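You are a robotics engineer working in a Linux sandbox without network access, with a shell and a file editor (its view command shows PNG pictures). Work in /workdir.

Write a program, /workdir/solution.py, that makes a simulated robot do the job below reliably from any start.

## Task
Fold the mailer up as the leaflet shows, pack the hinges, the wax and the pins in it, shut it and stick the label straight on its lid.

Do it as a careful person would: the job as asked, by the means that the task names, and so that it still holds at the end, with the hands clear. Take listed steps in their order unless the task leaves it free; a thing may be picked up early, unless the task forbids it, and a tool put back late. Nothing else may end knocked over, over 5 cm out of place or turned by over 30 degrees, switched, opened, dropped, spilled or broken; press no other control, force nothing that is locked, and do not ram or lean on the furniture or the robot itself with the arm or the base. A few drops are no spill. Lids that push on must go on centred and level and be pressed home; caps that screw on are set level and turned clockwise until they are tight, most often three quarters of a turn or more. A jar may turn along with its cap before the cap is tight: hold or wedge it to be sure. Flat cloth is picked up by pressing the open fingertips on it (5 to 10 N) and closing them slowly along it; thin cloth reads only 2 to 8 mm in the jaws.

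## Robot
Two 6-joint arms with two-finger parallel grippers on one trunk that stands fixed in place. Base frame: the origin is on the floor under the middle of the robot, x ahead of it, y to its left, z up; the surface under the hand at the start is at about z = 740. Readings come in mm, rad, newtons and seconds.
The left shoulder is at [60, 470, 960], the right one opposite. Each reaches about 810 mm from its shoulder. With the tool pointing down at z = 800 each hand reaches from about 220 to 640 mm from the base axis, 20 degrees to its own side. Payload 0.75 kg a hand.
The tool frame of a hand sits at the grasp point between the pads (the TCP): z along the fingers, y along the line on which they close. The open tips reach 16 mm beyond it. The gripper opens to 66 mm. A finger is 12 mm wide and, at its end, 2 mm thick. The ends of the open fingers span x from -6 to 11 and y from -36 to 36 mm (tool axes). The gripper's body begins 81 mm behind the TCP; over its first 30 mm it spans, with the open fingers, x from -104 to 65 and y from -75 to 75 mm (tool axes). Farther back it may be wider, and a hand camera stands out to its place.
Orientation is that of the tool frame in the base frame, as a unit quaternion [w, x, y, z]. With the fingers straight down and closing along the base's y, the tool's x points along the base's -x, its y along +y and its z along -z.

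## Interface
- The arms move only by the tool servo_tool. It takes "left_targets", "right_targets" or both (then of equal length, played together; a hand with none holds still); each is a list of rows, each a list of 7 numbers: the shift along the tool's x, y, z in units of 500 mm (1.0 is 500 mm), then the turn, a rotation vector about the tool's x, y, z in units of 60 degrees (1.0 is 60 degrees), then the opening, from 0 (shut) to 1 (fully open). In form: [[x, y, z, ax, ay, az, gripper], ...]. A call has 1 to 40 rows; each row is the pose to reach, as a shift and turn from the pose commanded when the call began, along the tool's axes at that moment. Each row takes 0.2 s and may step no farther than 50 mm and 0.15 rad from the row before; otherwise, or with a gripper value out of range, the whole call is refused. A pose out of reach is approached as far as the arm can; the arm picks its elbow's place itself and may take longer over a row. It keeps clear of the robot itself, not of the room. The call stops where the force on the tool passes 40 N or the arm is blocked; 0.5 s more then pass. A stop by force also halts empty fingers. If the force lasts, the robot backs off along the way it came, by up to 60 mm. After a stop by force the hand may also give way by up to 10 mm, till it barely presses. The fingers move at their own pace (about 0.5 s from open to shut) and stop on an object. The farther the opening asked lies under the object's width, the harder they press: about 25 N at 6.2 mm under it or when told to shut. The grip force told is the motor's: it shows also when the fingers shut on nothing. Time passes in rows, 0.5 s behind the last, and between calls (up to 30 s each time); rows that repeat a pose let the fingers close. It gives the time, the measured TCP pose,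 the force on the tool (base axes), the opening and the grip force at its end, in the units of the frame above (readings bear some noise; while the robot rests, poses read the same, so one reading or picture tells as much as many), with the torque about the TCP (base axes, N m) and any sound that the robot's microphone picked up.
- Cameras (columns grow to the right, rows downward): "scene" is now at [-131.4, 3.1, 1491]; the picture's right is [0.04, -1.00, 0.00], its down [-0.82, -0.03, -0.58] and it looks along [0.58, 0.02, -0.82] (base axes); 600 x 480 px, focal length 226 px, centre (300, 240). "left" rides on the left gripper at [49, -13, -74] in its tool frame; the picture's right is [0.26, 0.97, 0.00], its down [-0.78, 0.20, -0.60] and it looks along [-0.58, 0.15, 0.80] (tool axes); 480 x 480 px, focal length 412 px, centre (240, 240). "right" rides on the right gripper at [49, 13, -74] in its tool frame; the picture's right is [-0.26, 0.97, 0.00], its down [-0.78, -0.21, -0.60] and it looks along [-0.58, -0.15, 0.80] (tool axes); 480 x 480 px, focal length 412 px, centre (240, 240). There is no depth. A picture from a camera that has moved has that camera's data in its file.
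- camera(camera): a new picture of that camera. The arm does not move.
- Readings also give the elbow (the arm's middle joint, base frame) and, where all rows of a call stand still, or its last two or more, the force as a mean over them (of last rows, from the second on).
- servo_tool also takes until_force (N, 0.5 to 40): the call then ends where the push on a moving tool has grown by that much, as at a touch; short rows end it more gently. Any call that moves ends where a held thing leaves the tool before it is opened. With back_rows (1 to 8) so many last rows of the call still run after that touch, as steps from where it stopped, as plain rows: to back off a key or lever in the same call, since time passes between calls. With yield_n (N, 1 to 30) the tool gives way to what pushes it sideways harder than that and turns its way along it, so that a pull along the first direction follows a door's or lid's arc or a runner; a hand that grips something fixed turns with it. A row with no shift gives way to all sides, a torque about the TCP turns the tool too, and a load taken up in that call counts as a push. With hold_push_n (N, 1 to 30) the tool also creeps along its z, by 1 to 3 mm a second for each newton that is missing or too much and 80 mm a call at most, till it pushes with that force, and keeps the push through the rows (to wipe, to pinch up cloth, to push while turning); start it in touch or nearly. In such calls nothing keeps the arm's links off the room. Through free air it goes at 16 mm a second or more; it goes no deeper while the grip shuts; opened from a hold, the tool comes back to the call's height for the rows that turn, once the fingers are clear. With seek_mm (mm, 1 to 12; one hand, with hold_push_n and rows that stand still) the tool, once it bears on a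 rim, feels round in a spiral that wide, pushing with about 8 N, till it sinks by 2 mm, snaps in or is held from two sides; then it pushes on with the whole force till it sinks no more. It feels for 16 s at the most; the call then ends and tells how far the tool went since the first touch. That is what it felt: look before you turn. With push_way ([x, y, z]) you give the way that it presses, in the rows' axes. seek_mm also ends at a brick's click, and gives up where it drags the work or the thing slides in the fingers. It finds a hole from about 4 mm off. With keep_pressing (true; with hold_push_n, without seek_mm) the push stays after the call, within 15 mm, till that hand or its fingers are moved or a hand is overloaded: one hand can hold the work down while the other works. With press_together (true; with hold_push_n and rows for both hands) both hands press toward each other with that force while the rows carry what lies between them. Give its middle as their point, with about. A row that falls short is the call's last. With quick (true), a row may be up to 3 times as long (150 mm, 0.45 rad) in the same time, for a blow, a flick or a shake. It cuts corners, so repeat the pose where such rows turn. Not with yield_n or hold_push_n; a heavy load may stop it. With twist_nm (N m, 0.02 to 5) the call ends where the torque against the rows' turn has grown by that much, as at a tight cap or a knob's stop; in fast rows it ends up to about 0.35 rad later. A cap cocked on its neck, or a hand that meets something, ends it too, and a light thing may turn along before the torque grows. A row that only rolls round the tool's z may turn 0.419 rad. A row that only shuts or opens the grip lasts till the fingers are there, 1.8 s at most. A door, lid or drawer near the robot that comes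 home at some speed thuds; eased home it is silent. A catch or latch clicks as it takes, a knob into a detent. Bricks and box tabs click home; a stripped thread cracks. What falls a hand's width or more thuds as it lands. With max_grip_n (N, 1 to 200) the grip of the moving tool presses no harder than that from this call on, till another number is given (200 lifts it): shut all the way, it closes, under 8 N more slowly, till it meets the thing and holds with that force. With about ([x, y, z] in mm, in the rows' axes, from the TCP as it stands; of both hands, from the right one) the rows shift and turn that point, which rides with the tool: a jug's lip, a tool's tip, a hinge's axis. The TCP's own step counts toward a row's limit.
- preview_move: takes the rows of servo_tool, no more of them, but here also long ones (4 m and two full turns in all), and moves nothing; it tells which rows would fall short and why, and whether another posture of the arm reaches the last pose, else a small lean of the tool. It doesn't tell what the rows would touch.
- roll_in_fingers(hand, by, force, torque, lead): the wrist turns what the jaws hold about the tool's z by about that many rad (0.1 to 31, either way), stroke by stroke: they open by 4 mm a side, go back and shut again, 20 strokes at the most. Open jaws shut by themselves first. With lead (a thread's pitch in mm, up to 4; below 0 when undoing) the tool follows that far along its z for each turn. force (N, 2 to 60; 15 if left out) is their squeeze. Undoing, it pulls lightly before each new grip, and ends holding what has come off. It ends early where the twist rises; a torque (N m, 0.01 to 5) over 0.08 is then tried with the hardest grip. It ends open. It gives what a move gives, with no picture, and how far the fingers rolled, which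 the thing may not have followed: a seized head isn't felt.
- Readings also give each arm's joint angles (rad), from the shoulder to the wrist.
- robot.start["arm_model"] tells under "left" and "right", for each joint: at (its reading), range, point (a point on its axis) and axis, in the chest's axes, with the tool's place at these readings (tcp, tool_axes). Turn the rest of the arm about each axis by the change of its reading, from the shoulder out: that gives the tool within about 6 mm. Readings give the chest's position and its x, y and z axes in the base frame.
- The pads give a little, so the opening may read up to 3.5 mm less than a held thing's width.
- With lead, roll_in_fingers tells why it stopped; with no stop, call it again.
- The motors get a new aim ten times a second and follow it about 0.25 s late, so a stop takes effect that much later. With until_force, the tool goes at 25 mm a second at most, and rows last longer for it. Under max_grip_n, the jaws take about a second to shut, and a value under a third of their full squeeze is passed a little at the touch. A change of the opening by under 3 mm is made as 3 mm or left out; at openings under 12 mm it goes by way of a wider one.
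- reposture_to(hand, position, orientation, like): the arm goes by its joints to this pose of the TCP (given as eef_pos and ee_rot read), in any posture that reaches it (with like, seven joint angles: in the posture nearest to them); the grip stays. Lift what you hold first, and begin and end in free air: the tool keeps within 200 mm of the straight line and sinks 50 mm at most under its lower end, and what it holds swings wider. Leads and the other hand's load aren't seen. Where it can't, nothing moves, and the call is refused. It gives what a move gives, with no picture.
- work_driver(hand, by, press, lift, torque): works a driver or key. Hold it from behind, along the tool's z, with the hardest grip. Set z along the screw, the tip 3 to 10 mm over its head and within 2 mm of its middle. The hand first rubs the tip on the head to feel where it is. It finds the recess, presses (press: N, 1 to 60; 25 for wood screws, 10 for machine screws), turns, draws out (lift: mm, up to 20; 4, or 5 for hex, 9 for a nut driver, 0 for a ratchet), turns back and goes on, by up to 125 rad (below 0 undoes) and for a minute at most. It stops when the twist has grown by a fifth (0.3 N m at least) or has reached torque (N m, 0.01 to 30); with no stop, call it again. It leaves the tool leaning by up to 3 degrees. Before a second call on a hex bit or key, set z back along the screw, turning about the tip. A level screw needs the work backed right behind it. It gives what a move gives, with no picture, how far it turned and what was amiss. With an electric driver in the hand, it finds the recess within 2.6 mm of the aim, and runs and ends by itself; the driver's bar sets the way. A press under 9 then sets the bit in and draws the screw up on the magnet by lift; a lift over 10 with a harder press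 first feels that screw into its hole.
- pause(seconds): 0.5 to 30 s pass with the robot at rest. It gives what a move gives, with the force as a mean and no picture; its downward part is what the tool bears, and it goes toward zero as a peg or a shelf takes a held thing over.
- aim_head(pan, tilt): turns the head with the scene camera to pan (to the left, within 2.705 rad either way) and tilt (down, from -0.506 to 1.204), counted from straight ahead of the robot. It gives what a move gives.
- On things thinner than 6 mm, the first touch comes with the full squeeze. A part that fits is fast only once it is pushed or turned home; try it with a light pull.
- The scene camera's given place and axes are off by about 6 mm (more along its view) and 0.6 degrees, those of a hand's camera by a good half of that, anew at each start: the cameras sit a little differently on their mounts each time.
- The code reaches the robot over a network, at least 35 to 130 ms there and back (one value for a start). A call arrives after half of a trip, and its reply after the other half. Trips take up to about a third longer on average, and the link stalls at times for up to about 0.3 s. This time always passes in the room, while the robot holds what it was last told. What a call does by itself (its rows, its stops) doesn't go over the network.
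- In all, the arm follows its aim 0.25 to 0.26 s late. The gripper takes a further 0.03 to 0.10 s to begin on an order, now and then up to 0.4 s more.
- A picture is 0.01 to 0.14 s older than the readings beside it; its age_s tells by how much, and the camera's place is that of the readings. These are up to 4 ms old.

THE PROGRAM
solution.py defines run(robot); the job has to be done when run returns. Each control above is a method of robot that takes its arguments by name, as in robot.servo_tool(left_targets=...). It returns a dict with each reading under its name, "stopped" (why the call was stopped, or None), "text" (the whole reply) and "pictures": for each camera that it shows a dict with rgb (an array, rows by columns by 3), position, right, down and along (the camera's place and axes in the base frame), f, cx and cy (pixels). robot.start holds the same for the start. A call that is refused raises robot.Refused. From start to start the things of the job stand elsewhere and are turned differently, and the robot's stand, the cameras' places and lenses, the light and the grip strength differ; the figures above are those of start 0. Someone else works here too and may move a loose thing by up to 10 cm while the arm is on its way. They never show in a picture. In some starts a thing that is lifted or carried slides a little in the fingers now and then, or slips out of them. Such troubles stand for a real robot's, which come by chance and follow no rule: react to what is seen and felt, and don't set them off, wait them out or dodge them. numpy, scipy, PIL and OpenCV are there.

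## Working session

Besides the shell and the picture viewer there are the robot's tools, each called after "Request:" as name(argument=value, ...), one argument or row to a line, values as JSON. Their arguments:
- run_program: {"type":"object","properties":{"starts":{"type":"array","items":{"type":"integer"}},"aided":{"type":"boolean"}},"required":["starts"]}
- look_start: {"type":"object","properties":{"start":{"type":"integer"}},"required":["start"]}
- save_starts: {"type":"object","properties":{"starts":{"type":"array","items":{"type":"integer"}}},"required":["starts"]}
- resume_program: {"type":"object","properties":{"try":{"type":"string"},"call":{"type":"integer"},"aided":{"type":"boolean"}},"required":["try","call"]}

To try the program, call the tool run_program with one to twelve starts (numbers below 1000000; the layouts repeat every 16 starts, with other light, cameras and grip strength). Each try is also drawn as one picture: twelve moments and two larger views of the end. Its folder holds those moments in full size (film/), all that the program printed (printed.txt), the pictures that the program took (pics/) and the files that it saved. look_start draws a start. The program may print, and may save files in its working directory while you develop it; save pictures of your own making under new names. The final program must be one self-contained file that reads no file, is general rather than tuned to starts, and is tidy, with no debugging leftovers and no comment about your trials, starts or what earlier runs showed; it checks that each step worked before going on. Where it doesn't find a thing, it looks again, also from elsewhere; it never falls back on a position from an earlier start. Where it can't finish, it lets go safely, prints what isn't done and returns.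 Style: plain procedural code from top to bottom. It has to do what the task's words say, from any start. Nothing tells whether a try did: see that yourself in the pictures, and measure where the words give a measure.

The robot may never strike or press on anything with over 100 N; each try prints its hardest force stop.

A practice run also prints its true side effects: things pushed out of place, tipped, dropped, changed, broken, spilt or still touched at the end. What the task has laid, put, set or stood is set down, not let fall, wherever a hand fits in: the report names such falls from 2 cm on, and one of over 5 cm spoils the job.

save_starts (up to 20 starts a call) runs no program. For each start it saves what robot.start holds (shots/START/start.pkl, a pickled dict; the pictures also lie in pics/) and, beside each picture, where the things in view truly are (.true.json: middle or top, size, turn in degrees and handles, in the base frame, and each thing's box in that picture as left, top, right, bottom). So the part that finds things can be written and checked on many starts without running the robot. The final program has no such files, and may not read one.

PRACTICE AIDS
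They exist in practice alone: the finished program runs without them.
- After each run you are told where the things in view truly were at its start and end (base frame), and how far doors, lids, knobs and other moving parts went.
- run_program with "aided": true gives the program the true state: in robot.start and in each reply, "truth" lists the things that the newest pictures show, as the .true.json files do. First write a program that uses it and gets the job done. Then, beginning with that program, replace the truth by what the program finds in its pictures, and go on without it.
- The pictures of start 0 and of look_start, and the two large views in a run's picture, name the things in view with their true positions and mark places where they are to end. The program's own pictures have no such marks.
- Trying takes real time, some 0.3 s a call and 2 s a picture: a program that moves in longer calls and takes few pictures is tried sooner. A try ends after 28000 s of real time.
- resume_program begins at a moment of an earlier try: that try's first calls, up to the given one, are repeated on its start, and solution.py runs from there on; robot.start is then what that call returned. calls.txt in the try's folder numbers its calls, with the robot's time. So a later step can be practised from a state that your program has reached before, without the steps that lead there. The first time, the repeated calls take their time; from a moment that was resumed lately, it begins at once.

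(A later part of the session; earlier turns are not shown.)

```bash
cd /workdir/dev; cat p5_plan.py p6_jobs.py
```

```text
def lean(azimuth, elevation, roll, tilt=0.0):
    """The tool with its body toward an azimuth, at an elevation; roll 0 has the camera on top; tilt tips it toward the mailer's front."""
    back, e = rot_z(np.radians(azimuth))[:, 0], np.radians(elevation)
    return turn([1, 0, 0], tilt) @ frame(-np.cos(e) * back - np.sin(e) * UP, np.cos(e) * UP - np.sin(e) * back) @ rot_z(np.radians(roll))


def room(points, box=None):
    """Way points given in the mailer's frame (from the middle of its floor's card), as way points of the room."""
    M, origin = placed('floor', box)
    return [(origin + M @ p, M @ R, grip, M @ push, tool_point) for p, R, grip, push, tool_point in points]


HULL = np.vstack([BODY, TIP, -200 * UP])
HULL = 8 * np.unique(np.round(np.linspace(HULL[:, None], HULL, 14).reshape(-1, 3) / 8), axis=0)


def hands_apart(a, b):
    """The least distance between two hands at way points."""
    return cKDTree(a[0] + HULL @ a[1].T).query(b[0] + HULL @ b[1].T)[0].min()


def height_at(points, heights):
    column, row = np.moveaxis(np.round(cells(points)).astype(int), -1, 0)
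    return heights[np.clip(row, 0, heights.shape[0] - 1), np.clip(column, 0, heights.shape[1] - 1)]


def strain(h, p, R, load=0.0, heights=True):
    """For runs of poses (along the last axis): how near they come to the arm's limits. Under 1 they are in easy reach and clear of things."""
    q = ik(h, p, R) - S['cal'][h][:6]
    wrist = p - 200 * R[..., 2] - shoulder(h)
    over = [(np.hypot(wrist[..., 0], wrist[..., 1]) - 500) / (80 + 0.25 * np.minimum(wrist[..., 2] + 15, 0)), (np.linalg.norm(wrist, axis=-1) - 530) / 60,
            (q[..., 1] - 1) / 0.21, (q[..., 2] - 2.3) / 0.5, (np.abs(q[..., 3]) - 1.5) / 1.2, (q[..., 4] - 1.6) / 0.45, (0.8 - q[..., 4]) / 0.55, (np.abs(q[..., 5]) - 2.2) / 0.65]
    heading = wrist * [1, 1, 0] / np.hypot(wrist[..., :1], wrist[..., 1:2])
    over += [load * np.abs(np.cross(heading, R[..., 2])[..., 2]) / 8, load * (heading * R[..., 2]).sum(-1) / 8]
    worst = np.array(np.maximum(np.max(over, (0, -1)), 9 * (np.abs(np.diff(q, axis=-2)) > 2.5).any((-1, -2))))
    near = worst < 1.3
    body = p[near][..., None, :] + np.vstack([BODY, TIP]) @ R[near].swapaxes(-1, -2)
    things = height_at(body, S['bulk'])
    things = things * (heights | (things > 40))
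    hits = ((things > 0) & (body[..., 2] < TABLE + 1.1 * things + 6)) | ((body[..., 0] < 200) & (body[..., 2] < 858))
    hits[..., 0] |= ((wrist[near] + shoulder(h))[..., ::2] < [215, 886]).all(-1)
    tips = [body[..., -1, :] + side * (np.asarray(load) > 0)[..., None] * R[near][..., 1] for side in (-42, 42)]
    off_table = (body[..., -1, 2] < TABLE + 6) & (height_at(np.array(tips), S['table']) == 0).any(0)
    worst[near] = np.maximum(worst[near], 9 * (hits.any(-1) | off_table).any(-1))
    return worst


def strain_at(h, points, places):
    """The strain of way points in the mailer's frame, with the mailer at each of the places (x, y, yaw)."""
    M, origin = rot_z(places[:, 2])[:, None], np.c_[places[:, :2], np.full(len(places), TABLE + 1.5)][:, None]
    p, R = np.array([point[0] for point in points]), np.array([point[1] for point in points])
    return strain(h, origin + (M @ p[..., None])[..., 0], M @ R, np.array([20.0 * (point[3][2] < -15) for point in points]))


def here():
    return np.array([[S['box'][k] for k in ('x', 'y', 'yaw')]])


def other(h):
    return HANDS[h == 'left']


def best_ways(job, places):
    """A job lists, for the working hand and then for the helping one, the ways it could go. Gives, for each working hand, the strains of all ways."""
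    hands, job = (job[-1:], job[:-1]) if job[-1] in HANDS else (HANDS, job)
    wrists = [np.mean([p - 200 * R[:, 2] for way in ways for p, R, *_ in way], 0) for ways in job]
    apart = (rot_z(places[:, 2]) @ (wrists[0] - wrists[-1]))[:, 1]
    return {h: [np.array([strain_at(hand, way, places) for way in ways]) + 9 * (apart * SIDE[h] < -90) for hand, ways in zip((h, other(h)), job)] for h in hands}


def job_strain(job, places):
    """A tuple lists jobs of which any one will do."""
    if len(places) > 2000:
        return np.concatenate([job_strain(job, part) for part in np.array_split(places, 2)])
    if isinstance(job, tuple):
        return np.min([job_strain(variant, places) for variant in job], 0)
    return np.min([np.max([part.min(0) for part in parts], 0) for parts in best_ways(job, places).values()], 0)


def choose(job):
    """The working hand and the easiest way for each hand, with the mailer where it is."""
    job = min(job, key=lambda variant: job_strain(variant, here())[0]) if isinstance(job, tuple) else job
    table = best_ways(job, here())
    h = min(table, key=lambda hand: max(part.min() for part in table[hand]))
    return [h] + [ways[part.argmin()] for ways, part in zip(job, table[h])]


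GRID = np.stack(np.meshgrid(np.arange(245, 530, 15.0), np.arange(-105, 316, 15.0), np.radians(np.arange(-180, 180, 7.5)), indexing='ij'), -1)


def gap(a, b):
    """How far two places of the mailer are apart, in steps of the grid."""
    return np.hypot(np.linalg.norm((a - b)[..., :2], axis=-1) / 15, wrap((a - b)[..., 2]) / np.radians(7.5))


def crowding(places):
    """For the mailer at each place: 0 where it is free, 1 where it would nudge a small box, more where it may not go."""
    points = np.vstack([rims(at_origin(S['box']))[0][::5], [(u, v, TABLE) for u in (-104, 104) for v in (-60, 60)]])
    points = points @ rot_z(places[:, 2]).swapaxes(1, 2) + np.c_[places[:, :2], np.zeros(len(places))][:, None]
    things = height_at(points, S['heights'])
    things = np.where(points[..., 2] < TABLE + things + 8, things, 0).max(1)
    on_table = height_at(points[:, -4:], S['table']).all(1)
    return np.where((things > 40) | (points[..., 0] < np.where(points[..., 2] > TABLE + 60, 210, 140)).any(1) | ~on_table, 100, things > 0)


def slide_costs():
    """What it takes to slide the mailer to each place of the grid, whether that place is a tight one, and a function that gives the way there."""
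    start, shape, steps = here()[0], GRID.shape[:3], np.array([step for step in np.ndindex(3, 3, 3) if step != (1, 1, 1)])
    toll, away = 1 + 12 * np.array([crowding(row.reshape(-1, 3)) for row in GRID]).reshape(shape), gap(GRID, start)

    def neighbours(values, outside):
        padded = np.pad(np.pad(values, ((1, 1), (1, 1), (0, 0)), constant_values=outside), ((0, 0), (0, 0), (1, 1)), 'wrap')
        return np.array([padded[i:, j:, k:][:shape[0], :shape[1], :shape[2]] for i, j, k in steps])

    usable, grips, first = (toll < 100) | (away < 5), 0, 0
    for kind, _, strains in slide_holds(np.vstack([start, GRID[usable]])):
        firmness, grip = np.clip((0.95 - strains) / 0.3, 0, 1) + 0.015 * (strains < 1.06), np.zeros(shape, np.float32)
        grip[usable] = firmness[1:]
        grips = grips + np.minimum(grip, neighbours(grip, 0)) * ((kind != 'fingers') | (steps[:, 2] == 1))[:, None, None, None]
        first = first + np.minimum(grip, firmness[0]) * ((kind != 'fingers') | (np.abs(wrap(GRID[..., 2] - start[2])) < 0.07))
    prices = (np.minimum(toll, np.where(away < 5, 60, np.inf)) + 0.6 / (grips + 0.0005)) * np.linalg.norm(steps - 1, axis=1)[:, None, None, None]
    cost = direct = np.where(away < 1.8, (np.minimum(toll, 60) + 0.6 / (first + 0.0005)) * away, np.inf)
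    for _ in range(70):
        options = neighbours(cost, np.inf) + prices
        cost = np.minimum(cost, options.min(0))

    def way_to(index):
        nodes = [np.unravel_index(index, shape)]
        while cost[nodes[0]] < direct[nodes[0]]:
            nodes.insert(0, tuple((nodes[0] + steps[options[:, nodes[0][0], nodes[0][1], nodes[0][2]].argmin()] - 1) % shape))
        return np.array([start] + [GRID[node] for node in nodes])

    return np.where(toll < 100, cost, np.inf).ravel(), ((toll > 1) | (grips.max(0) < 0.5)).ravel(), way_to


def route(jobs, later, also):
    """A way over the table to a place where one of the jobs and all in also can be done with ease; more jobs and the later ones are a gain."""
    cost, tight, way_to = slide_costs()
    places, nodes = GRID.reshape(-1, 3), np.flatnonzero(cost < 2500)
    strains = np.array([job_strain(job, places[nodes]) for job in jobs])
    nodes, strains = nodes[strains.min(0) < 1.08], strains[:, strains.min(0) < 1.08]
    if not len(nodes):
        return here()
    worst = np.max([strains.min(0)] + [np.minimum(job_strain(job, places[nodes]), 2) for job in also], 0)
    easy = np.zeros(GRID.shape[:3])
    easy.flat[nodes] = worst < 0.93
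    leeway = uniform_filter(easy, 3, mode=('nearest', 'nearest', 'wrap')).flat[nodes]
    score, going = cost[nodes] * 0.5 + 10 * tight[nodes] + 30 * worst ** 2 + 100 * (worst > 0.88) - 30 * leeway - 14 * (strains < 0.75).sum(0), 1
    for job in later:
        going = np.minimum(going, np.clip((0.95 - job_strain(job, places[nodes])) / 0.25, 0, 1))
        score -= 12 * going
    return way_to(nodes[score.argmin()])
AZIMUTH = {'front': -90, 'tuck': 90, '-': 180, '+': 0}
ROLLS = (90, -90)


def pad(R, toward, width=66.0):
    """The tip of the finger that lies toward a direction."""
    return np.array([2.0, np.sign(R[:, 1] @ toward) * width / 2, 16.0])


def polar(radius, degrees, across=0.0):
    z = (radius + 1j * across) * np.exp(1j * np.radians(degrees))
    return np.array([z.real, z.imag])


def by_crease(panel, along):
    """A function that gives the point so far out and up from a crease that lies flat, in the mailer's frame."""
    _, point, way, _ = PANELS[panel]
    start = np.array([point[0] + along * abs(way[1]), point[1] + along * abs(way[0]), 0.0])
    return lambda out, up: start + out * np.array([*way, 0.0]) + up * UP


def pinch_ways(panel):
    """One fingertip on the card inside the crease, the other beyond the flap's edge; then the hand tips over."""
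    azimuth, ways = AZIMUTH.get(panel, AZIMUTH.get(panel[-1])), []
    for along in {'front': (-70, -30, 30, 70), 'tuck': (-45, 0, 45)}.get(panel, (-5,)):
        foot = by_crease(panel, along)(PANELS[panel][3] - 61.5 - (panel == 'front'), 1.5)
        for roll in ROLLS:
            poses = [lean(azimuth, elevation, roll) for elevation in (87, 107, 125)]
            if poses[0][1, 0] > -0.5:
                ways.append([at(foot, R, pad(poses[0], -rot_z(np.radians(azimuth))[:, 0]), push=-20 * UP) for R in poses])
    return ways


def scoop(point, edge, depth):
    """The fingertip comes down beside a lifted edge and slips under it."""
    return [(point(out, up), point(-force, 0) - point(0, 0)) for out, up, force in ((edge + 14, 10, 0), (edge + 4, 3, 0), (edge - depth, 3, 0.7))]


def by_lower_finger(place, push, R, width):
    return at(place, R, pad(R, -UP, width), width / 66, push)


def behind(point, lengths, angles, force):
    """The place at the back of the last of a chain of panels, and a push square to that panel."""
    place = sum(polar(length, angle) for length, angle in zip(lengths, angles)) + polar(0, angles[-1], -3.5)
    return point(*place), point(*polar(0, angles[-1], force)) - point(0, 0)


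def front_ways(s):
    """The push also goes sideways, toward the holding hand, so that the mailer does not turn about it."""
    point, (edge, height) = by_crease('front', 32 * s), polar(55, S['box']['front'])
    path = scoop(point, edge, np.clip(0.8 * height - 2, 7, 14))
    for r, angle, force in ((39, 32, 2), (38, 50, 3), (40, 70, 4), (43, 95, 4), (43, 120, 5), (44, 135, 5), (45, 146, 6), (45, 153, 6)):
        place, push = behind(point, [r], [angle], force)
        path.append((place, push - [0.45 * s * push[1], 0, 0]))
    return [[by_lower_finger(place, push, lean(swing * s - 90, 47, -90 * s), 0) for place, push in path] for swing in (25, 40, 12)]


def back_ways():
    """One stroke raises wall and lid by the tuck flap; a second one goes in under the lid and folds the wall itself."""
    point, (edge, height) = by_crease('back', 0), sum(map(polar, (55, 104.5, 48.5), np.cumsum([S['box'][k] for k in ('back', 'lid', 'tuck')])))
    first = scoop(point, edge, np.clip(0.8 * height - 2, 7, 22))
    first += [behind(point, (55, 104.5, reach), angles, 1) for reach, *angles in ((35, 5, 9, 34), (32, 13, 22, 51), (29, 29, 43, 76), (28, 49, 65, 98), (28, 69, 88, 122), (28, 88, 108, 142))]
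    off_flap, under_lid = ([(point(*place), np.zeros(3)) for place in places] for places in (((40, 188), (160, 175), (220, 110)), ((212, 50), (125, 26), (60, 26))))
    second = under_lid + [behind(point, [r], [a], force) for r, a, force in ((40, 60, 2), (44, 90, 5), (46, 110, 5), (46, 128, 6), (47, 143, 8), (47, 153, 10))]
    return [[by_lower_finger(*stage, lean(azimuth, elevation, roll), width) for path, elevation, width in ((first + off_flap, 45, 44), (second, 38, 0)) for stage in path]
            for roll in ROLLS for azimuth in (90, 70, 110)]


def hold_ways(spots, width=0.0, height=1.5):
    """Fingertips on the card at (u, v), with the hand at an azimuth and elevation, in one of some rolls."""
    ways = []
    for u, v, azimuth, elevation, rolls in spots:
        for roll in rolls:
            R = lean(azimuth, elevation, roll)
            lowest = np.array([8.0 if R[2, 0] < -0.05 else -4.0 if R[2, 0] > 0.05 else 2.0, -2 * np.sign(np.round(R[2, 1], 1)), 16.0])
            ways.append([at([u, v, height], R, lowest, width / 66)])
    return ways


def middle_job():
    """The blank lies where the right hand gets well over it."""
    return [hold_ways([(0, 50, azimuth, 66, (0,)) for azimuth in range(0, 360, 30)], 0, 40), 'right']


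def back_job():
    low, high = (hold_ways([(0, -38, azimuth, elevation, ROLLS) for azimuth in (-90, -75, -105)]) for elevation in (52, 72))
    return [back_ways(), [a + b for a, b in zip(low, high)]]


def front_job():
    return tuple([front_ways(s), hold_ways([(-25 * s, 22, 90 + swing * s, elevation, [-90 * s]) for swing, elevation in ((90, 65), (90, 70), (82, 68))])] for s in (1, -1))


def ear_ways(ear):
    """The shut fingertips come in from the side behind an ear, and sweep it round over the floor."""
    sign, fore, now = 1 if ear[-1] == '+' else -1, 1 if ear.startswith('back') else -1, S['box'][ear]
    path = [(85, now - 12, 0), (39, now - 28, 0)] + [(37 - angle / 50, angle, 1.7) for angle in np.linspace(now + 5, 152, 7)]
    ways = []
    for roll in (90 * sign, 180, -90 * sign)[:3 if fore > 0 else 2]:
        ways.append([])
        for radius, angle, force in path:
            (out, inward), push = polar(radius, angle, -5), polar(0, angle, force)
            swing = np.interp(angle, (0, 152), (-10, 18))
            ways[-1].append(at([sign * (95 + out), fore * (54 - inward), 20], lean(90 - sign * (90 + fore * swing), 43, roll), grip=0, push=[sign * push[0], -fore * push[1], 0]))
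    return ways


def side_holds(end):
    sign = 1 if end == '+' else -1
    return hold_ways([(-sign * 40, v, 90 + sign * (90 + swing), 77, (0, -90 * sign)) for v, swing in ((-10, 0), (-5, 25))])


def ear_job(ear):
    return [ear_ways(ear), side_holds(ear[-1])]


def square_ways():
    """The open fingertips on the top edges of the two ears of one end."""
    return [[at([95 * sign, 0, 50], lean(azimuth, elevation, roll), grip=1)] for sign in (-1, 1) for azimuth, elevation in ((0, 90), (0, 76), (180, 76)) for roll in (0, 180)]


def unrolled():
    return [end for end in '-+' if S['box']['outer' + end] < 78 or S['box']['top' + end] + S['box']['inner' + end] < 155]


def roll_ways(end):
    """The shut fingertips nudge both ears in, lift the side, set its outer wall upright and roll the rest over, till the finger's sloping face lies across the ridge."""
    point, (outer, top, inner) = by_crease('outer' + end, 24), (S['box'][panel + end] for panel in ('outer', 'top', 'inner'))

    def on_inner(*stages):
        """Angles of outer wall, top and inner wall; the fingertip's reach up the inner wall and its push; the hand's elevation."""
        return [(*behind(point, (55, 7, reach), np.cumsum(angles), force), elevation, 0) for *angles, reach, force, elevation in stages]

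    ahead = [(point(out, 26) - [0, back, 0], point(-force, 0) - point(0, 0), 48, 0) for back in (44, 4) for out, force in ((26, 0), (-5, 0.7), (26, 0))]
    ahead += [(*place, 48, 0) for place in [(point(124, 60), np.zeros(3))] + scoop(point, 62 + polar(52, top + inner)[0], 8)]
    ridge = (point(-20, 58), point(-4, -13) - point(0, 0), 30, 0)
    path = on_inner((5, top + 5, inner + 10, 42, 1, 48), (14, top + 12, inner + 19, 38, 1, 48), (32, top + 12, inner + 20, 29, 1, 46))
    path += [(*behind(point, [r], [angle], force), elevation, 0) for r, angle, force, elevation in ((66, 20, 0, 44), (54, 28, 1, 42), (49, 45, 1.5, 39), (46, 68, 2, 35), (46, 88, 2, 33))]
    path += on_inner((90, 6, 22, 9, 2.5, 33), (90, 22, 30, 13, 3, 33), (90, 36, 40, 15, 4, 32), (90, 44, 50, 15, 5, 30)) + [ridge]
    if outer > 14:
        path = path[3 + np.searchsorted((24, 36, 56, 78), outer):]
        if top + inner > 55:
            # A side that was rolled and has sprung back is set upright by the lower finger, till the upper one can take the ridge.
            path = [(*behind(point, [42], [angle], 3), 32, 42) for angle in np.linspace(min(max(outer, 18), 80), 90, 6)]
            path += [(point(3, 26), point(-4, -1) - point(0, 0), 30, 42), (point(2, 15), ridge[1], 30, 42)]
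        ahead = [(path[0][0] + point(50, 0) - point(0, 0), np.zeros(3), *path[0][2:])] * 8
    return [[by_lower_finger(place, push, lean(AZIMUTH[end], elevation, roll), width) for place, push, elevation, width in ahead + path + [ridge]] for roll in ROLLS]


def squeeze_ways(end):
    """The helping hand first holds the floor. Then its lower finger pushes the inner wall down, and the upper one hooks over the ridge.
    Once the other side holds the back wall, the hand's motor may be on the lid's side."""
    sign, point, ways = 1 if end == '+' else -1, by_crease('outer' + end, -24), []
    # The lower fingertip's place, the opening, the push outward and upward, and the hand's elevation.
    stages = [((-75, 78), 0, (0, 0), 54), ((-85, 72), 66, (0, 0), 54), ((-48, 70), 66, (0, 0), 54), ((-46, 40), 66, (0, -0.5), 54), ((-37, 27), 66, (1.5, -1.5), 54),
              ((-28, 22), 42, (1, -3), 54), ((-26, 21), 37, (1, -3), 76), ((-8.5, 19), 18, (0, -5), 76), ((-8.5, 21), 24, (0, -4), 54)]
    for roll, v in [(-90 * sign, -14), (90 * sign, -26)][:1 + (len(unrolled()) == 1)]:
        path = [by_lower_finger(point(*place), point(*push) - point(0, 0), lean(90 + sign * 90, elevation, roll), width) for place, width, push, elevation in stages]
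        ways.append(hold_ways([(-sign * 32, v, 90 + sign * 90, 74, [roll])])[0] + path)
    return ways


def roll_job(end):
    return [roll_ways(end), squeeze_ways(end)]


def on_card(panel, u, v, w=0.0, **angles):
    """A point of a panel in the mailer's frame, and the panel's axes, with some panels at other angles than now."""
    M, p = placed(panel, dict(at_origin(S['box']), **angles))
    return p + M @ [u, v, w] - UP * (TABLE + 1.5), M


def wing_ways(end):
    """The jaws take a wing by its upper corner and turn it about its crease. Then they go round wing and lid and squeeze the fold shut."""
    sign, wing, box, ways = 1 if end == '+' else -1, 'wing' + end, S['box'], []
    # The front fingertip out from the crease, up the blank and off the lid; the opening.
    squeeze = [(40, 234, 33, 56), (36, 178, 33, 56), (16, 178, 32, 48), (0, 178, 31, 37), (-12, 178, 28, 32), (-20, 178, 23, 25), (-25, 178, 16, 16)]
    for first_pitch in (0, 25):
        for finger in (1, -1):
            ways.append([])
            for t in np.linspace(0, 1, 7):
                p, M = on_card(wing, sign * 120, 178, lid=box['lid'] + t * (-38 - box['lid']), **{wing: box[wing] + t * (120 - box[wing])})
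                pitch = np.radians(first_pitch + t * (24 - first_pitch))
                z = -M @ [sign * np.sin(pitch), np.cos(pitch), 0]
                ways[-1].append(at(p, frame(z, np.cross(finger * M[:, 2], z)), grip=0))
            for out, v, w, width in squeeze:
                p, M = on_card('lid', sign * (87 + out), v, w, lid=(box['lid'] - 38) / 2)
                R = frame(-M[:, 1], np.cross(finger * M[:, 2], -M[:, 1]))
                ways[-1].append(at(p, R, pad(R, M[:, 2], width), width / 66))
    return ways


def wing_job(end):
    return [wing_ways(end), hold_ways([(0, 10, -90, 60, [0]), (0, 8, -75, 64, [0]), (0, 8, -105, 64, [0])], 66)]


def tuck_job():
    """The jaws take the tuck flap by its edge and turn it about its crease; then they carry the lid forward."""
    box, ways = S['box'], []
    stages = np.vstack([np.linspace((box['lid'], box['tuck']), (-38, 108), 7), np.linspace((-25, 95), (22, 52), 5)])
    for u, pitch in ((0, 0), (-25, -30), (25, 30)):
        for finger in (1, -1):
            ways.append([])
            for lid, tuck in stages:
                p, M = on_card('tuck', u, 242, lid=lid, tuck=tuck)
                z = -M @ [np.sin(np.radians(pitch)), np.cos(np.radians(pitch)), 0]
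                ways[-1].append(at(p, frame(z, np.cross(finger * M[:, 2], z)), grip=0, push=-2 * UP))
    return [ways]


def cradle_ways():
    """One open finger stands behind the back wall; the hand rocks about it, so that the other finger brings the lid down."""
    heel, ways = np.array([0.0, 56.5, 43.0]), []
    for finger in (1, -1):
        for tilt in (0, -20, 20, -35, 35):
            ways.append([])
            for lid in (53, 60, 66, 72, 81, 90):
                line = on_card('lid', 0, 109, -2, lid=lid)[0] + np.arange(40, 70, 0.5)[:, None] * on_card('lid', 0, 0, lid=lid)[1][:, 1] - heel
                across = unit(line[np.abs(np.linalg.norm(line, axis=1) - 66).argmin()])
                z = turn(across, tilt) @ np.cross([1, 0, 0], across)
                R = frame(z, np.cross(finger * across, z))
                ways[-1].append(at(heel, R, np.array([2 - 5 * np.sign(np.round(R[2, 0], 1)), -33.0 * finger, 16]), 1))
    return ways


def shut_job(lid=4, tuck=58):
    """The shut fingertips bear the lid down by its tuck flap. Once the other hand has the lid, they push the flap under it and behind the front wall."""
    lid = min(lid, 50)
    # Angles of lid and flap, the fingertips' place on the flap and off it, and the hand's elevation.
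    stages = [(lid, tuck, 228, -24, 66 - lid / 3)] + [(a, tuck + (a - lid) / 8, 228, -3, 66 - a / 3) for a in np.linspace(lid, 50, 4)]
    stages += [(53, tuck, 244, -9, 44), (53, max(tuck, 85), 244, -2.5, 38)] + [(a, b, v, -2.5, 36) for a, b, v in ((53, 106, 244), (53, 128, 244), (60, 124, 243), (66, 118, 240), (70, 112, 238))]
    return [[[at(on_card('tuck', 0, v, w, lid=a, tuck=b)[0], lean(azimuth, elevation, roll), grip=0) for a, b, v, w, elevation in stages]
             for azimuth in (-90, -65, -115, -45, -135) for roll in (0, 90, -90, 180)], cradle_ways()]


def lid_press_ways():
    path = [(on_card('lid', 0, 198, w, lid=lid)[0], -force * UP) for lid, w, force in ((66, -25, 0), (70, -2, 1), (80, -2, 4), (90, -2, 8))]
    return [[at(p, lean(azimuth, elevation, roll), grip=0, push=push) for p, push in path] for azimuth in (-90, -45, -135) for elevation in (75, 55) for roll in (0, 90, -90)]


def flap_grips(panel, u, v, pitches, **angles):
    """The jaws round the free edge of a standing panel."""
    grips = []
    for pitch in pitches:
        for finger in (1, -1):
            p, M = on_card(panel, u, v, **angles)
            z = -M @ [np.sin(np.radians(pitch)), np.sign(v) * np.cos(np.radians(pitch)), 0]
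            grips.append(at(p, frame(z, np.cross(finger * M[:, 2], z)), grip=0))
    return grips


def pin_points(h, pin, places):
    """For the mailer at each place: the shut fingertips on a point of its card, with the hand leaning toward its shoulder."""
    tips = np.c_[places[:, :2], np.full(len(places), TABLE + 3)] + rot_z(places[:, 2]) @ [*pin, 0]
    x, y, _ = (tips - shoulder(h)).T
    R, tip = rot_z(np.arctan2(y, x)) @ rot_y(-np.interp(np.hypot(x, y), (450, 650), (0.1, 0.5))) @ DOWN, np.array([8.0, 0, 16])
    return tips - R @ tip, R, 0, np.zeros(3), tip


def slide_holds(places):
    """The holds by which the mailer can be moved as it now is: their kind, each hand's way points at the places, and the strain there."""
    box, holds = S['box'], []
    if box['front'] < 30:
        spots = [(122, -28)] + [(118, 78), (108, 172)] * (box['back'] < 20) + [(118, -78)] * (box['front'] < 6 and box['back'] < 20)
        pins = [(u * sign, v) for sign in (-1, 1) for u, v in spots]
        points = {(h, pin): pin_points(h, pin, places) for h in HANDS for pin in pins}
        strains = {key: strain(key[0], p[:, None], R[:, None]) for key, (p, R, *_) in points.items()}
        for a in [('left', pin) for pin in pins]:
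            for b in [('right', pin) for pin in pins if np.hypot(*np.subtract(pin, a[1])) > 195]:
                crossed = (110 - (points[a][0] - points[b][0])[:, 1]) / 100 + 0.9
                holds.append(('pins', {'left': points[a], 'right': points[b]}, np.max([strains[a], strains[b], crossed], 0)))
    standing, empty = box['back'] >= 20 and box['lid'] <= 80, not any(map(in_mailer, S['items'].values()))
    presses = sum(hold_ways([(0, 0, -90, 85, [0] if standing else (0, 90, 180, -90))], 66, 55 if box['lid'] > 80 else 1.5), []) * (not standing or (empty and box['lid'] < -10))
    grips = [grip for u in (-32, 32) for grip in flap_grips('front', u, -90, (0, -25, 25), front=86)] * (box['front'] > 60 and box['lid'] < -10)
    grips += flap_grips('tuck', 0, 240, (0, -30, 30)) * (standing and empty and box['back'] + box['lid'] + box['tuck'] > 35)
    for kind, (p, R, *rest) in [('fingers', press) for press in presses] + [('jaws', grip) for grip in grips]:
        M = rot_z(places[:, 2])
        points = (np.c_[places[:, :2], np.full(len(places), TABLE + 1.5)] + M @ p, M @ R, *rest)
        holds += [(kind, {h: points}, strain(h, points[0][:, None], points[1][:, None])) for h in S['trained'] if not has_label(h)]
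    return holds
```

```bash
cd /workdir; grep -v " w [mjt] " runs/126_start122/log.txt | cut -c1-220 | tail -130
```

```text
 460   by left 0.39
 473   pinch w 58.8 g 7.8 [ 3. -4. 22.] z 1.9
 483  seen l [-0.7 -2.2  0.5] 3 (471 53 134) front:86 back:83 lid:-37 tuck:23 fe-?-9 be-?-23 fe+:-9 be+:-22 i+:18 
 483  PINCH_UP ['inner-'] t=1710
 485   route 24 [485.   90.  -52.5]
 485   slide jaws 16 l 21/24 [470. 105. -75.]
 490   grip l 2.5 16.1
 504   seen l [ 0.6 -1.2  0. ] 3 (470 104 -75) front:85 back:78 lid:-35 tuck:23 fe-:-9 be-:-23 fe+:-9 be+:-22 i+?18 
 506   route 4 [485.   90.  -52.5]
 506   slide jaws 2 l 4/4 [485.   90.  -52.5]
 511   grip l 2.2 31.7
 524   seen l [ 0.8 -1.6  0.3] 3 (485 92 -53) front:85 back:77 lid:-35 tuck:23 fe-:-9 be-:-22 fe+:-9 be+:-22 i+?18 
 524   by left 0.36
 538   pinch w 61.0 g 9.4 [ 4. -5. 21.] z 1.9
 548  seen l [ 0.6 -1.4  0.2] 3 (486 89 -53) front:85 back:77 lid:-35 tuck:23 fe-:-9 be-:-22 i-:19 fe+:-9 be+:-22 i+?18 
 548  FOLD_EAR ['back ear-', 'front ear-', 'back ear+', 'front ear+'] t=1936
 551   route 9 [ 365.   75. -105.]
 551   slide jaws 2 l 9/9 [ 365.   75. -105.]
 556   grip l 2.2 15.8
 567   seen l [ 0.6 -1.8 -0.1] 3 (365 77 -105) front:84 back:77 lid:-35 tuck:23 fe-:-9 be-:-22 i-:19 fe+:-9 be+:-22 i+:18 | t-+5 i--8 i+-5
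 567   by left 0.48
 589   stroke 3N l e [0 2 1] F [ 0  2 -1] g 0 24 (365 77 -105) front:84 back:75 lid?-35 tuck?23 fe-:-9 be-:147 i-:19 fe+:-9 be+:-22 i+?18
 602  seen l [ 1.4 -1.9 -0. ] 3 (363 74 -105) front:84 back:75 lid:-35 tuck:23 fe-:-9 be-:86 i-:19 fe+:-9 be+:-22 i+?18 | i--10
 602  FOLD_EAR ['front ear-', 'back ear+', 'front ear+'] t=2161
 602   by left 0.44
 624   stroke 2N l e [-1 -1 -1] F [-1 -4  3] g 0 24 (363 73 -105) front:79 back:75 lid?-35 tuck?23 fe-:145 be-:86 i-:19 fe+:-9 be+:-22 i+?18
 637  seen l [ 0.9 -1.3  0.2] 3 (362 72 -105) front:79 back:75 lid:-35 tuck:23 fe-:86 be-:86 i-:19 fe+:-9 be+?-22 i+?18 | t-+5 i--7
 637  FOLD_EAR ['back ear+', 'front ear+'] t=2299
 639   route 23 [410.  45.  60.]
 639   slide jaws 18 l 15/23 [410.  45.   0.]
 642   grip l 2.5 16.8
 653   seen l [ 0.2 -1.3 -0.4] 3 (409 47 1) front:85 back:74 lid:-35 tuck:22 fe-:86 be-:86 i-?19 fe+:-9 be+:-19 i+:18 
 655   route 9 [410.  45.  60.]
 655   slide jaws 7 r 9/9 [410.  45.  60.]
 661   grip r 2.5 16.7
 671   seen l [-0.2 -0.8  0. ] 2 (410 46 60) front:84 back:74 lid:-35 tuck:22 fe-:86 be-:86 i-:19 fe+:-9 be+:-19 i+:18 
 671   by left 0.47
 691   stroke 2N l e [ 1  1 -1] F [-1  4  2] g 0 24 (409 45 60) front:84 back:76 lid:-35 tuck?22 fe-:86 be-:86 i-?19 fe+:-9 be+:145 i+:18
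 704  seen l [-0.3 -1.9 -0.2] 3 (408 43 60) front:84 back:76 lid:-35 tuck:22 fe-:86 be-:86 i-?19 fe+:-9 be+:86 i+:18 | i+-6
 704  FOLD_EAR ['front ear+'] t=2591
 707   route 3 [395.  60.  75.]
 707   slide jaws 30 l 3/3 [395.  60.  75.]
 712   grip l 2.2 16.2
 725   seen l [-0.2 -2.  -0.1] 3 (396 62 75) front:84 back:77 lid:-35 tuck:22 fe-:86 be-:86 i-?19 fe+:-9 be+:86 i+:18 | i+-6
 725   by left 0.69
 750   stroke 3N l e [ 0 -2  2] F [1 0 1] g 0 22 (396 61 75) front:77 back:77 lid?-35 tuck?22 fe-:86 be-:86 i-?19 fe+:146 be+:86 i+:18
 763  seen l [-1.2 -1.9 -0.1] 3 (395 58 75) front:77 back:77 lid:-35 tuck:22 fe-?86 be-:86 i-?19 fe+:86 be+:86 i+:18 | i+-6
 763  ROLL_SIDE ['-', '+'] t=2794
 765   route 12 [395.  225.   82.5]
 765   slide jaws 30 l 12/12 [395.  225.   82.5]
 767   grip l 2.0 31.1
 779   seen l [-0.1 -2.8 -0.5] 3 (395 228 83) front:77 back:77 lid:-34 tuck:22 fe-:86 be-:86 i-?19 fe+:86 be+:86 i+:18 
 779   SQUARE_UP ['front', 'back'] t=2862
 779    by left 0.00
 785    eased 10 -5.0 12.8
 794   seen l [-0.2 -2.7  0.3] 3 (394 228 82) front:86 back:86 lid:-34 tuck:22 fe-:85 be-:86 i-:19 fe+:86 be+:86 i+?18 | t++6
 794   by right 0.84
 799   eased 15 -8.7 18.7
 826   stroke 5N r e [-1 -1  3] F [-5  4 11] g 0 23 (398 236 82) front:86 back:84 lid:-34 tuck:22 fe-?86 be-:94 o-:91 t-:24 i-:35 fe+:86 be+:86 i+:18
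 847   grip l 12.9 28.1
 849   TEXT heard: click, click
 849   ! None ['heard: click, click']
 871  seen l [ 0.  -2.3 -0.3] 3 (395 228 81) front:88 back:88 lid:-34 tuck:22 i-:90 fe+:85 be+:86 i+:18 | i+-6
 871  ROLL_SIDE ['+'] t=3103
 873   route 23 [350. 225. -90.]
 873   slide jaws 10 l 23/23 [350. 225. -90.]
 876   grip l 2.5 15.8
 888   seen l [ 1.4 -1.5  0.1] 3 (348 225 -90) front:88 back:88 lid:-34 tuck:22 i-:90 fe+:85 be+:86 i+:18 
 891   route 2 [350. 225. -90.]
 891   slide jaws 10 l 2/2 [350. 225. -90.]
 895   grip l 2.5 15.8
 906   seen l [ 2.5 -1.6  0.2] 2 (349 228 -90) front:88 back:88 lid:-34 tuck:22 i-:90 fe+:85 be+:86 i+:18 | o++6 i+-10
 906   by right 0.74
 910   eased 15 -9.1 20.7
 938   stroke 4N r e [2 2 1] F [-2  0  8] g 0 24 (351 229 -89) front:88 back:88 lid:-34 tuck:22 i-:90 fe+:90 be+?86 o+:90 t+:40 i+:42
 959   grip l 12.9 31.1
 961   ! None ['heard: click, click']
 984  seen l [ 1.  -2.4  0.3] 3 (352 229 -92) front:89 back:89 lid:-34 tuck:22 i-:90 i+:89 
 984  FOLD_WING ['wing-', 'wing+'] t=3443
 986   route 18 [425.  105.  142.5]
 986   slide jaws 16 l 18/18 [425.  105.  142.5]
 989   grip l 2.2 16.3
1002   seen l [ 0.1 -2.7 -0.5] 3 (425 111 143) front:89 back:89 lid:-34 tuck:22 i-:90 i+:89 
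1002   by right 0.70
1008   eased 12 -10.3 17.0
1014   grip r 2.2 19.2
1028   stroke 0N r e [-1  0  1] F [ 0 -4  4] g 2 19 (426 113 143) front:89 back:88 lid:-36 tuck:19 i-:90 w-:119 i+:89
1051   stroke 2N r e [ 2  0 -1] F [-3 -8 -2] g 16 0 (426 113 143) front:89 back:90 lid:-38 tuck:19 i-:90 w-:160 i+:89
1062  seen l [-0.2 -2.8  0.1] 2 (425 114 143) front:89 back:90 lid:-37 tuck:19 i-:90 w-:94 i+:89 
1062  FOLD_WING ['wing+'] t=3694
1062   by right 0.77
1073   grip r 2.2 19.0
1087   stroke 0N r e [2 0 1] F [  2 -10  -3] g 2 19 (426 115 143) front:89 back:88 lid:-36 tuck:19 i-:90 w-?94 i+:89 w+:120
1108   stroke 2N r e [ 1 -1  2] F [ 4 -6  0] g 16 1 (426 115 143) front:89 back:90 lid:-38 tuck:19 i-:90 w-?94 i+:89 w+:158
1119  seen l [ 1.  -2.7  0. ] 2 (425 116 143) front:90 back:90 lid:-37 tuck:19 i-:90 w-:94 i+:89 w+:80 
1119  FOLD_WING ['wing+'] t=3879
1119   by right 0.73
1128   grip r 2.2 19.1
1142   stroke 0N r e [1 0 0] F [1 7 0] g 2 19 (427 117 144) front:89 back:88 lid:-35 tuck:19 i-:90 w-?94 i+:89 w+:121
1163   stroke 1N r e [2 0 0] F [ 2 -5 -3] g 15 1 (426 117 143) front:89 back:90 lid:-36 tuck:19 i-:90 w-?94 i+:89 w+:160
1174  seen l [ 0.9 -2.2  0.4] 2 (426 118 143) front:90 back:90 lid:-37 tuck:19 i-:90 w-:94 i+:89 w+:79 
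1174  FOLD_WING ['wing+'] t=4061
1174   by right 0.76
1177   eased 12 -9.4 15.3
1181   grip r 2.0 30.9
1195   stroke 0N r e [0 0 1] F [-1  7 -2] g 2 19 (428 120 144) front:89 back:88 lid:-37 tuck:19 i-:90 w-?94 i+:89 w+:120
1216   stroke 1N r e [1 0 1] F [ 2 -7 -2] g 16 0 (428 120 144) front:89 back:90 lid:-38 tuck:18 i-:90 w-?94 i+:89 w+:159
1227  seen l [ 1.4 -2.5 -0.5] 2 (427 121 144) front:89 back:90 lid:-37 tuck:18 i-:90 w-:94 i+:89 w+:80 
1227  FOLD_WING ['wing+'] t=4235
1227   by right 0.80
1238   grip r 2.0 31.3
1256   stroke 4N r e [ 3  0 -2] F [ 2 -3  1] g 2 19 (427 122 144) front:89 back:88 lid:-34 tuck:17 i-:90 w-?94 i+:89 w+:121
1279   stroke 1N r e [2 0 1] F [ 2 -6 -3] g 15 1 (427 122 144) front:90 back:90 lid:-36 tuck:17 i-:90 w-?94 i+:89 w+:159
1290  seen l [ 1.5 -2.6  0.4] 2 (426 123 144) front:90 back:90 lid:-37 tuck:17 i-:90 w-:94 i+:89 w+:78 
1290  FOLD_WING ['wing+'] t=4411
1290   by right 0.81
1296   eased 12 -9.9 15.7
1302   grip r 2.2 18.1
1316   stroke 0N r e [ 1 -1  1] F [0 8 1] g 2 18 (427 124 145) front:90 back:88 lid:-35 tuck:17 i-:90 w-?94 i+:89 w+:120
1337   stroke 1N r e [ 2  1 -1] F [ 2 -5 -3] g 16 0 (427 124 145) front:90 back:90 lid:-38 tuck:18 i-:90 w-?94 i+:89 w+:158
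1348  seen l [ 0.4 -2.4 -0.5] 2 (427 124 145) front:90 back:90 lid:-37 tuck:18 i-:90 w-:94 i+:89 w+:80 
1348  FOLD_WING ['wing+'] t=4592
1348   by right 0.82
1354   eased 12 -10.6 15.1
1360   grip r 2.2 18.8
1374   stroke 0N r e [2 0 0] F [ 0  8 -1] g 2 18 (427 125 145) front:90 back:88 lid:-35 tuck:17 i-:90 w-?94 i+:89 w+:120
1395   stroke 2N r e [2 0 1] F [ 3 -8  1] g 16 0 (427 125 145) front:90 back:90 lid:-37 tuck:17 i-:90 w-?94 i+:89 w+:157
1406  seen l [ 0.5 -3.1 -0.3] 2 (427 126 145) front:90 back:90 lid:-37 tuck:17 i-:90 w-:94 i+:89 w+:80 
1406  BACK_OUT t=4775
1407  END t=4781 (427 126 145) front:90 back:90 lid:-37 tuck:17 i-:90 w-:94 i+:89 w+:80 ('label', array([-202.2,  302.8,   75. ]), 160, 0)
```

```bash
cd /workdir; for r in runs/12[256]_*; do echo -n "$r: "; awk '/FOLD_WING/{f=1;n++} f&&/seen/&&/w[-+]/{match($0,/w-[:?][-0-9]+/);a=substr($0,RSTART,RLENGTH); match($0,/w\+[:?][-0-9]+/);b=substr($0,RSTART,RLENGTH); if(a b!=last)printf "[%s %s] ",a,b; last=a b} /PACK/{exit}' $r/log.txt; echo; done | cut -c1-170; ls runs/126_start122 runs/126_start122/film; ls runs/126_start122/pics | tail -8
```

```text
runs/122_start61: [ w+:88] [w-:92 w+:88] 
runs/122_start63: 
runs/122_start65: [ w+:89] [w-:92 w+:88] 
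runs/122_start66: [ w+:92] [w-:92 w+:92] 
runs/122_start67: [ w+:93] [w-:92 w+:93] 
runs/122_start68: 
runs/122_start69: [ w+:92] [w-:92 w+:91] 
runs/122_start71: [ w+:88] [w-:88 w+:88] 
runs/122_start72: [w-:79 ] [w-:79 w+:91] 
runs/122_start73: [w-:93 ] [w-:93 w+:94] 
runs/122_start74: [w-:92 ] [w-:92 w+:91] 
runs/122_start75: [ w+:92] [w-:93 w+:92] 
runs/125_start100: [ w+:88] [w-:93 w+:88] 
runs/125_start104: [ w+:95] [w-:79 w+:95] [w-:80 w+:95] [w-:95 w+:95] 
runs/125_start76: [ w+:91] [w-:89 w+:91] 
runs/125_start78: [ w+:94] [w-:95 w+:94] 
runs/125_start79: 
runs/125_start80: [ w+:91] [w-:91 w+:91] 
runs/125_start84: 
runs/125_start86: 
runs/125_start87: [ w+:93] [w-:93 w+:93] 
runs/125_start88: [ w+:82] [ w+:83] [ w+:81] [ w+:83] [w-:85 w+:83] 
runs/125_start91: [w-:-17 ] [w-:92 ] [w-:92 w+:72] [w-:92 w+:93] 
runs/125_start95: [ w+:93] [w-:93 w+:93] 
runs/126_start111: [ w+:90] [w-:93 w+:90] 
runs/126_start113: [ w+:93] [w-:91 w+:93] 
runs/126_start114: [ w+:94] [w-:96 w+:94] 
runs/126_start115: [ w+:92] [w-:91 w+:92] 
runs/126_start116: [ w+:90] [w-:94 w+:90] 
runs/126_start117: [ w+:92] [w-:79 w+:92] [w-:95 w+:92] 
runs/126_start118: [ w+:92] [w-:88 w+:92] 
runs/126_start121: [w-:92 ] [w-:92 w+:94] 
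runs/126_start122: [w-:94 ] [w-:94 w+:80] [w-:94 w+:79] [w-:94 w+:80] [w-:94 w+:78] [w-:94 w+:80] 
runs/126_start123: [w-:-4 ] [w-:-4 w+:93] [w-:94 w+:93] 
runs/126_start124: [ w+:95] [w-:94 w+:95] 
runs/126_start125: [ w+:87] [ w+:91] [w-:92 w+:91] 
runs/126_start122:
calls.txt
film
film.png
log.txt
mark_0.pkl
mark_104.pkl
mark_1062.pkl
mark_1119.pkl
mark_1174.pkl
mark_1227.pkl
mark_1290.pkl
mark_1348.pkl
mark_1406.pkl
mark_150.pkl
mark_253.pkl
mark_39.pkl
mark_395.pkl
mark_440.pkl
mark_483.pkl
mark_548.pkl
mark_602.pkl
mark_637.pkl
mark_704.pkl
mark_763.pkl
mark_779.pkl
mark_871.pkl
mark_984.pkl
pics
printed.txt
solution.py
views_0076.pkl
views_0104.pkl
views_0150.pkl
views_0174.pkl
views_0202.pkl
views_0253.pkl
views_0273.pkl
views_0297.pkl
views_0320.pkl
views_0349.pkl
views_0395.pkl
views_0440.pkl
views_0460.pkl
views_0483.pkl
views_0504.pkl
views_0524.pkl
views_0548.pkl
views_0567.pkl
views_0602.pkl
views_0637.pkl
views_0653.pkl
views_0671.pkl
views_0704.pkl
views_0725.pkl
views_0763.pkl
views_0779.pkl
views_0794.pkl
views_0871.pkl
views_0888.pkl
views_0906.pkl
views_0984.pkl
views_1002.pkl
views_1062.pkl
views_1119.pkl
views_1174.pkl
views_1227.pkl
views_1290.pkl
views_1348.pkl
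views_1406.pkl

runs/126_start122/film:
00_0s.png
01_2994s.png
02_3150s.png
03_3172s.png
04_3249s.png
05_3259s.png
06_3283s.png
07_3349s.png
08_3363s.png
09_3368s.png
10_3372s.png
11_3417s.png
971_left.json
971_left.png
994_scene.json
994_scene.png
996_left.json
996_left.png
999_left.json
999_left.png
```

```bash
cd /workdir; grep -v " w [mjt] " runs/126_start117/log.txt | cut -c1-220 | tail -75
```

```text
1077  FOLD_WING ['wing-', 'wing+'] t=3559
1079   route 15 [ 410.     0.  -142.5]
1079   slide jaws 14 l 15/15 [ 410.     0.  -142.5]
1084   grip l 2.7 16.8
1097   seen l [-6.6 -2.3  0.6] 3 (417 3 -143) front:89 back:89 lid:-32 tuck:19 i-?86 i+:91 
1097   by right 0.57
1108   grip r 2.1 21.5
1122   stroke 3N r e [0 0 2] F [ 6 -1  4] g 2 22 (415 6 -142) front:89 back:89 lid:-36 tuck:16 i-:86 i+:91 w+:119
1143   stroke 1N r e [ 1 -1  1] F [ 8 -2  0] g 16 1 (415 6 -142) front:89 back:89 lid:-34 tuck:18 i-:86 i+:91 w+:156
1157  seen r [-7.  -2.   0.3] 3 (414 8 -142) front:89 back:89 lid:-34 tuck:18 i-:86 i+:91 w+:92 
1157  FOLD_WING ['wing-'] t=3809
1160   route 8 [410.  45. 165.]
1160   slide jaws 16 l 8/8 [410.  45. 165.]
1166   grip l 2.7 16.7
1177   seen l [-7.6 -2.5 -0.3] 2 (418 46 166) front:89 back:89 lid:-32 tuck:18 i-:86 i+:91 w+:92 
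1177   by right 0.54
1187   grip r 2.1 19.5
1201   stroke 3N r e [ 0 -1  2] F [-5 -6  4] g 2 19 (418 46 166) front:89 back:89 lid:-35 tuck:18 i-:86 w-:120 i+:91 w+?92
1224   stroke 1N r e [1 0 0] F [-5 -6 -2] g 16 1 (417 46 166) front:89 back:90 lid:-35 tuck:18 i-:86 w-:159 i+:91 w+?92
1234  seen l [-7.  -2.4 -0.4] 2 (417 47 166) front:89 back:90 lid:-34 tuck:18 i-:86 w-:79 i+:91 w+:92 
1234  FOLD_WING ['wing-'] t=4055
1234   by right 0.45
1243   grip r 2.0 21.3
1257   stroke 1N r e [1 0 0] F [-4 -9 -3] g 2 21 (417 47 165) front:90 back:88 lid:-34 tuck:18 i-:86 w-:120 i+:91 w+?92
1278   stroke 1N r e [-1  1 -1] F [-5 -6 -3] g 16 0 (416 47 165) front:90 back:90 lid:-36 tuck:18 i-:86 w-:156 i+:91 w+?92
1288  seen l [-6.5 -2.7  0. ] 2 (415 50 165) front:90 back:90 lid:-34 tuck:18 i-:86 w-:95 i+:91 w+:92 
1288  PACK wax t=4222
1290    item? wax 2.6
1290   item wax [601.6 481.8] 20 (array([-5.4, -2.2]), 0, [740.0, 760.0], 0) 
1290   shift wax 0.54 0.60 [408.5  47.3 767.5] [  -0. -120.   94.]
1297    grip l 35.1 16.2
1312   item wax [407.3  47.5] 20 (array([-6.7, -1.5]), 0, [743.0, 763.0], 0) [1.2 0.1]
1312  PACK hinges t=4272
1314   item hinges [395.9 620.6] 26 (array([-5.1, -0.4]), 0, [740.0, 766.0], 0) 
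1314   shift hinges 0.00 0.61 [453.3  40.9 771.9] [ -45. -125.   98.]
1325    grip l 43.4 16.1
1342    item? hinges 2.5
1342   item hinges [449.9  35.8] 26 (array([-7.1, -2.2]), 0, [743.0, 769.0], 0) [-43.    0.5]
1342  PACK pins t=4326
1344   item pins [463.6 515.3] 24 (array([-5.4, -1.7]), 0, [740.0, 764.0], 0) 
1344   shift pins 0.25 0.14 [364.   59.2 771.5] [  46. -120.   98.]
1352    grip l 39.3 15.4
1369   item pins [365.3  57.8] 24 (array([-6.7, -2.2]), 1, [743.0, 767.0], 0) [44.4  1.1]
1373  seen l [-7.  -2.5 -0.4] 2 (417 49 165) front:90 back:90 lid:-34 tuck:18 i-:86 w-:95 i+:91 w+:92 
1373  FOLD_TUCK ['tuck'] t=4396
1375   route 17 [410.  15.  45.]
1375   slide jaws 22 l 13/17 [410.  30.  75.]
1380   grip l 2.7 17.3
1391   seen l [-7.7 -2.3  0.1] 2 (416 31 76) front:89 back:90 lid:-32 tuck:18 i-:86 w-:95 i+:91 w+:91 
1393   route 5 [410.  15.  45.]
1393   slide jaws 5 r 5/5 [410.  15.  45.]
1399   grip r 2.5 33.0
1409   seen r [-6.4 -0.5 -0.2] 2 (420 17 45) front:89 back:90 lid:-32 tuck:18 i-:86 w-:95 i+:91 w+:91 
1409   by right 0.50
1414   grip r 2.0 19.6
1428   stroke 3N r e [-1  1 -1] F [1 1 6] g 2 20 (420 16 44) front?89 back:90 lid:-39 tuck:109 i-:86 w-:95 i+?91 w+:91
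1444   stroke 1N r e [ 0 -3  1] F [-3  0  4] g 2 21 (425 14 45) front:89 back:91 lid:17 tuck:56 i-:86 w-:95 i+?91 w+:91
1456  seen l [-7.3 -2.1 -0.1] 2 (425 14 45) front:89 back:91 lid:4 tuck:61 i-:86 w-:95 i+:91 w+:91 
1456  TUCK_IN ['lid'] t=4663
1456   by right 0.42
1480   stroke 3N r e [ 0 -3  0] F [-1 -1  4] g 0 26 (425 15 45) front:89 back:91 lid:44 tuck:76 i-?86 w-:95 i+?91 w+:91
1481   lid up share 0.00
1521   stroke 2N l e [ 2 -1  0] F [0 8 5] g 66 0 (425 13 42) front:89 back:91 lid:87 tuck:92 i-?86 w-:95 i+:91 w+:91
1530  seen l [-7.1 -1.9  0.2] 2 (425 13 42) front:89 back:91 lid:88 tuck:92 i-:86 w-:95 i+:91 w+:91 
1530  PRESS_LID t=4828
1530   by right 0.32
1547   stroke 2N r e [-1 -1 -1] F [-3  1  0] g 0 26 (425 13 42) front:89 back:91 lid:90 tuck:89 i-:86 w-:95 i+?91 w+:91
1553  seen l [-7.2 -2.6  0.2] 2 (425 13 42) front:89 back:91 lid:90 tuck:89 i-:86 w-:95 i+:91 w+:91 | w-+6
1553  STICK_LABEL t=4885
1557   label [ 415.9 -258.2 -105.7] (array([-8.1, -0.2]), np.float64(0.3)) 6
1559   route 2 [410.   15.   37.5]
1559   no hold
1559   X stick_label the mailer cannot be brought to a place for the next step
1559  BACK_OUT t=4905
1559  END t=4905 (425 13 42) front:89 back:91 lid:90 tuck:89 i-:86 w-:95 i+:91 w+:91 ('label', array([-182.1, -200.7,   75. ]), -148, 0)
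```

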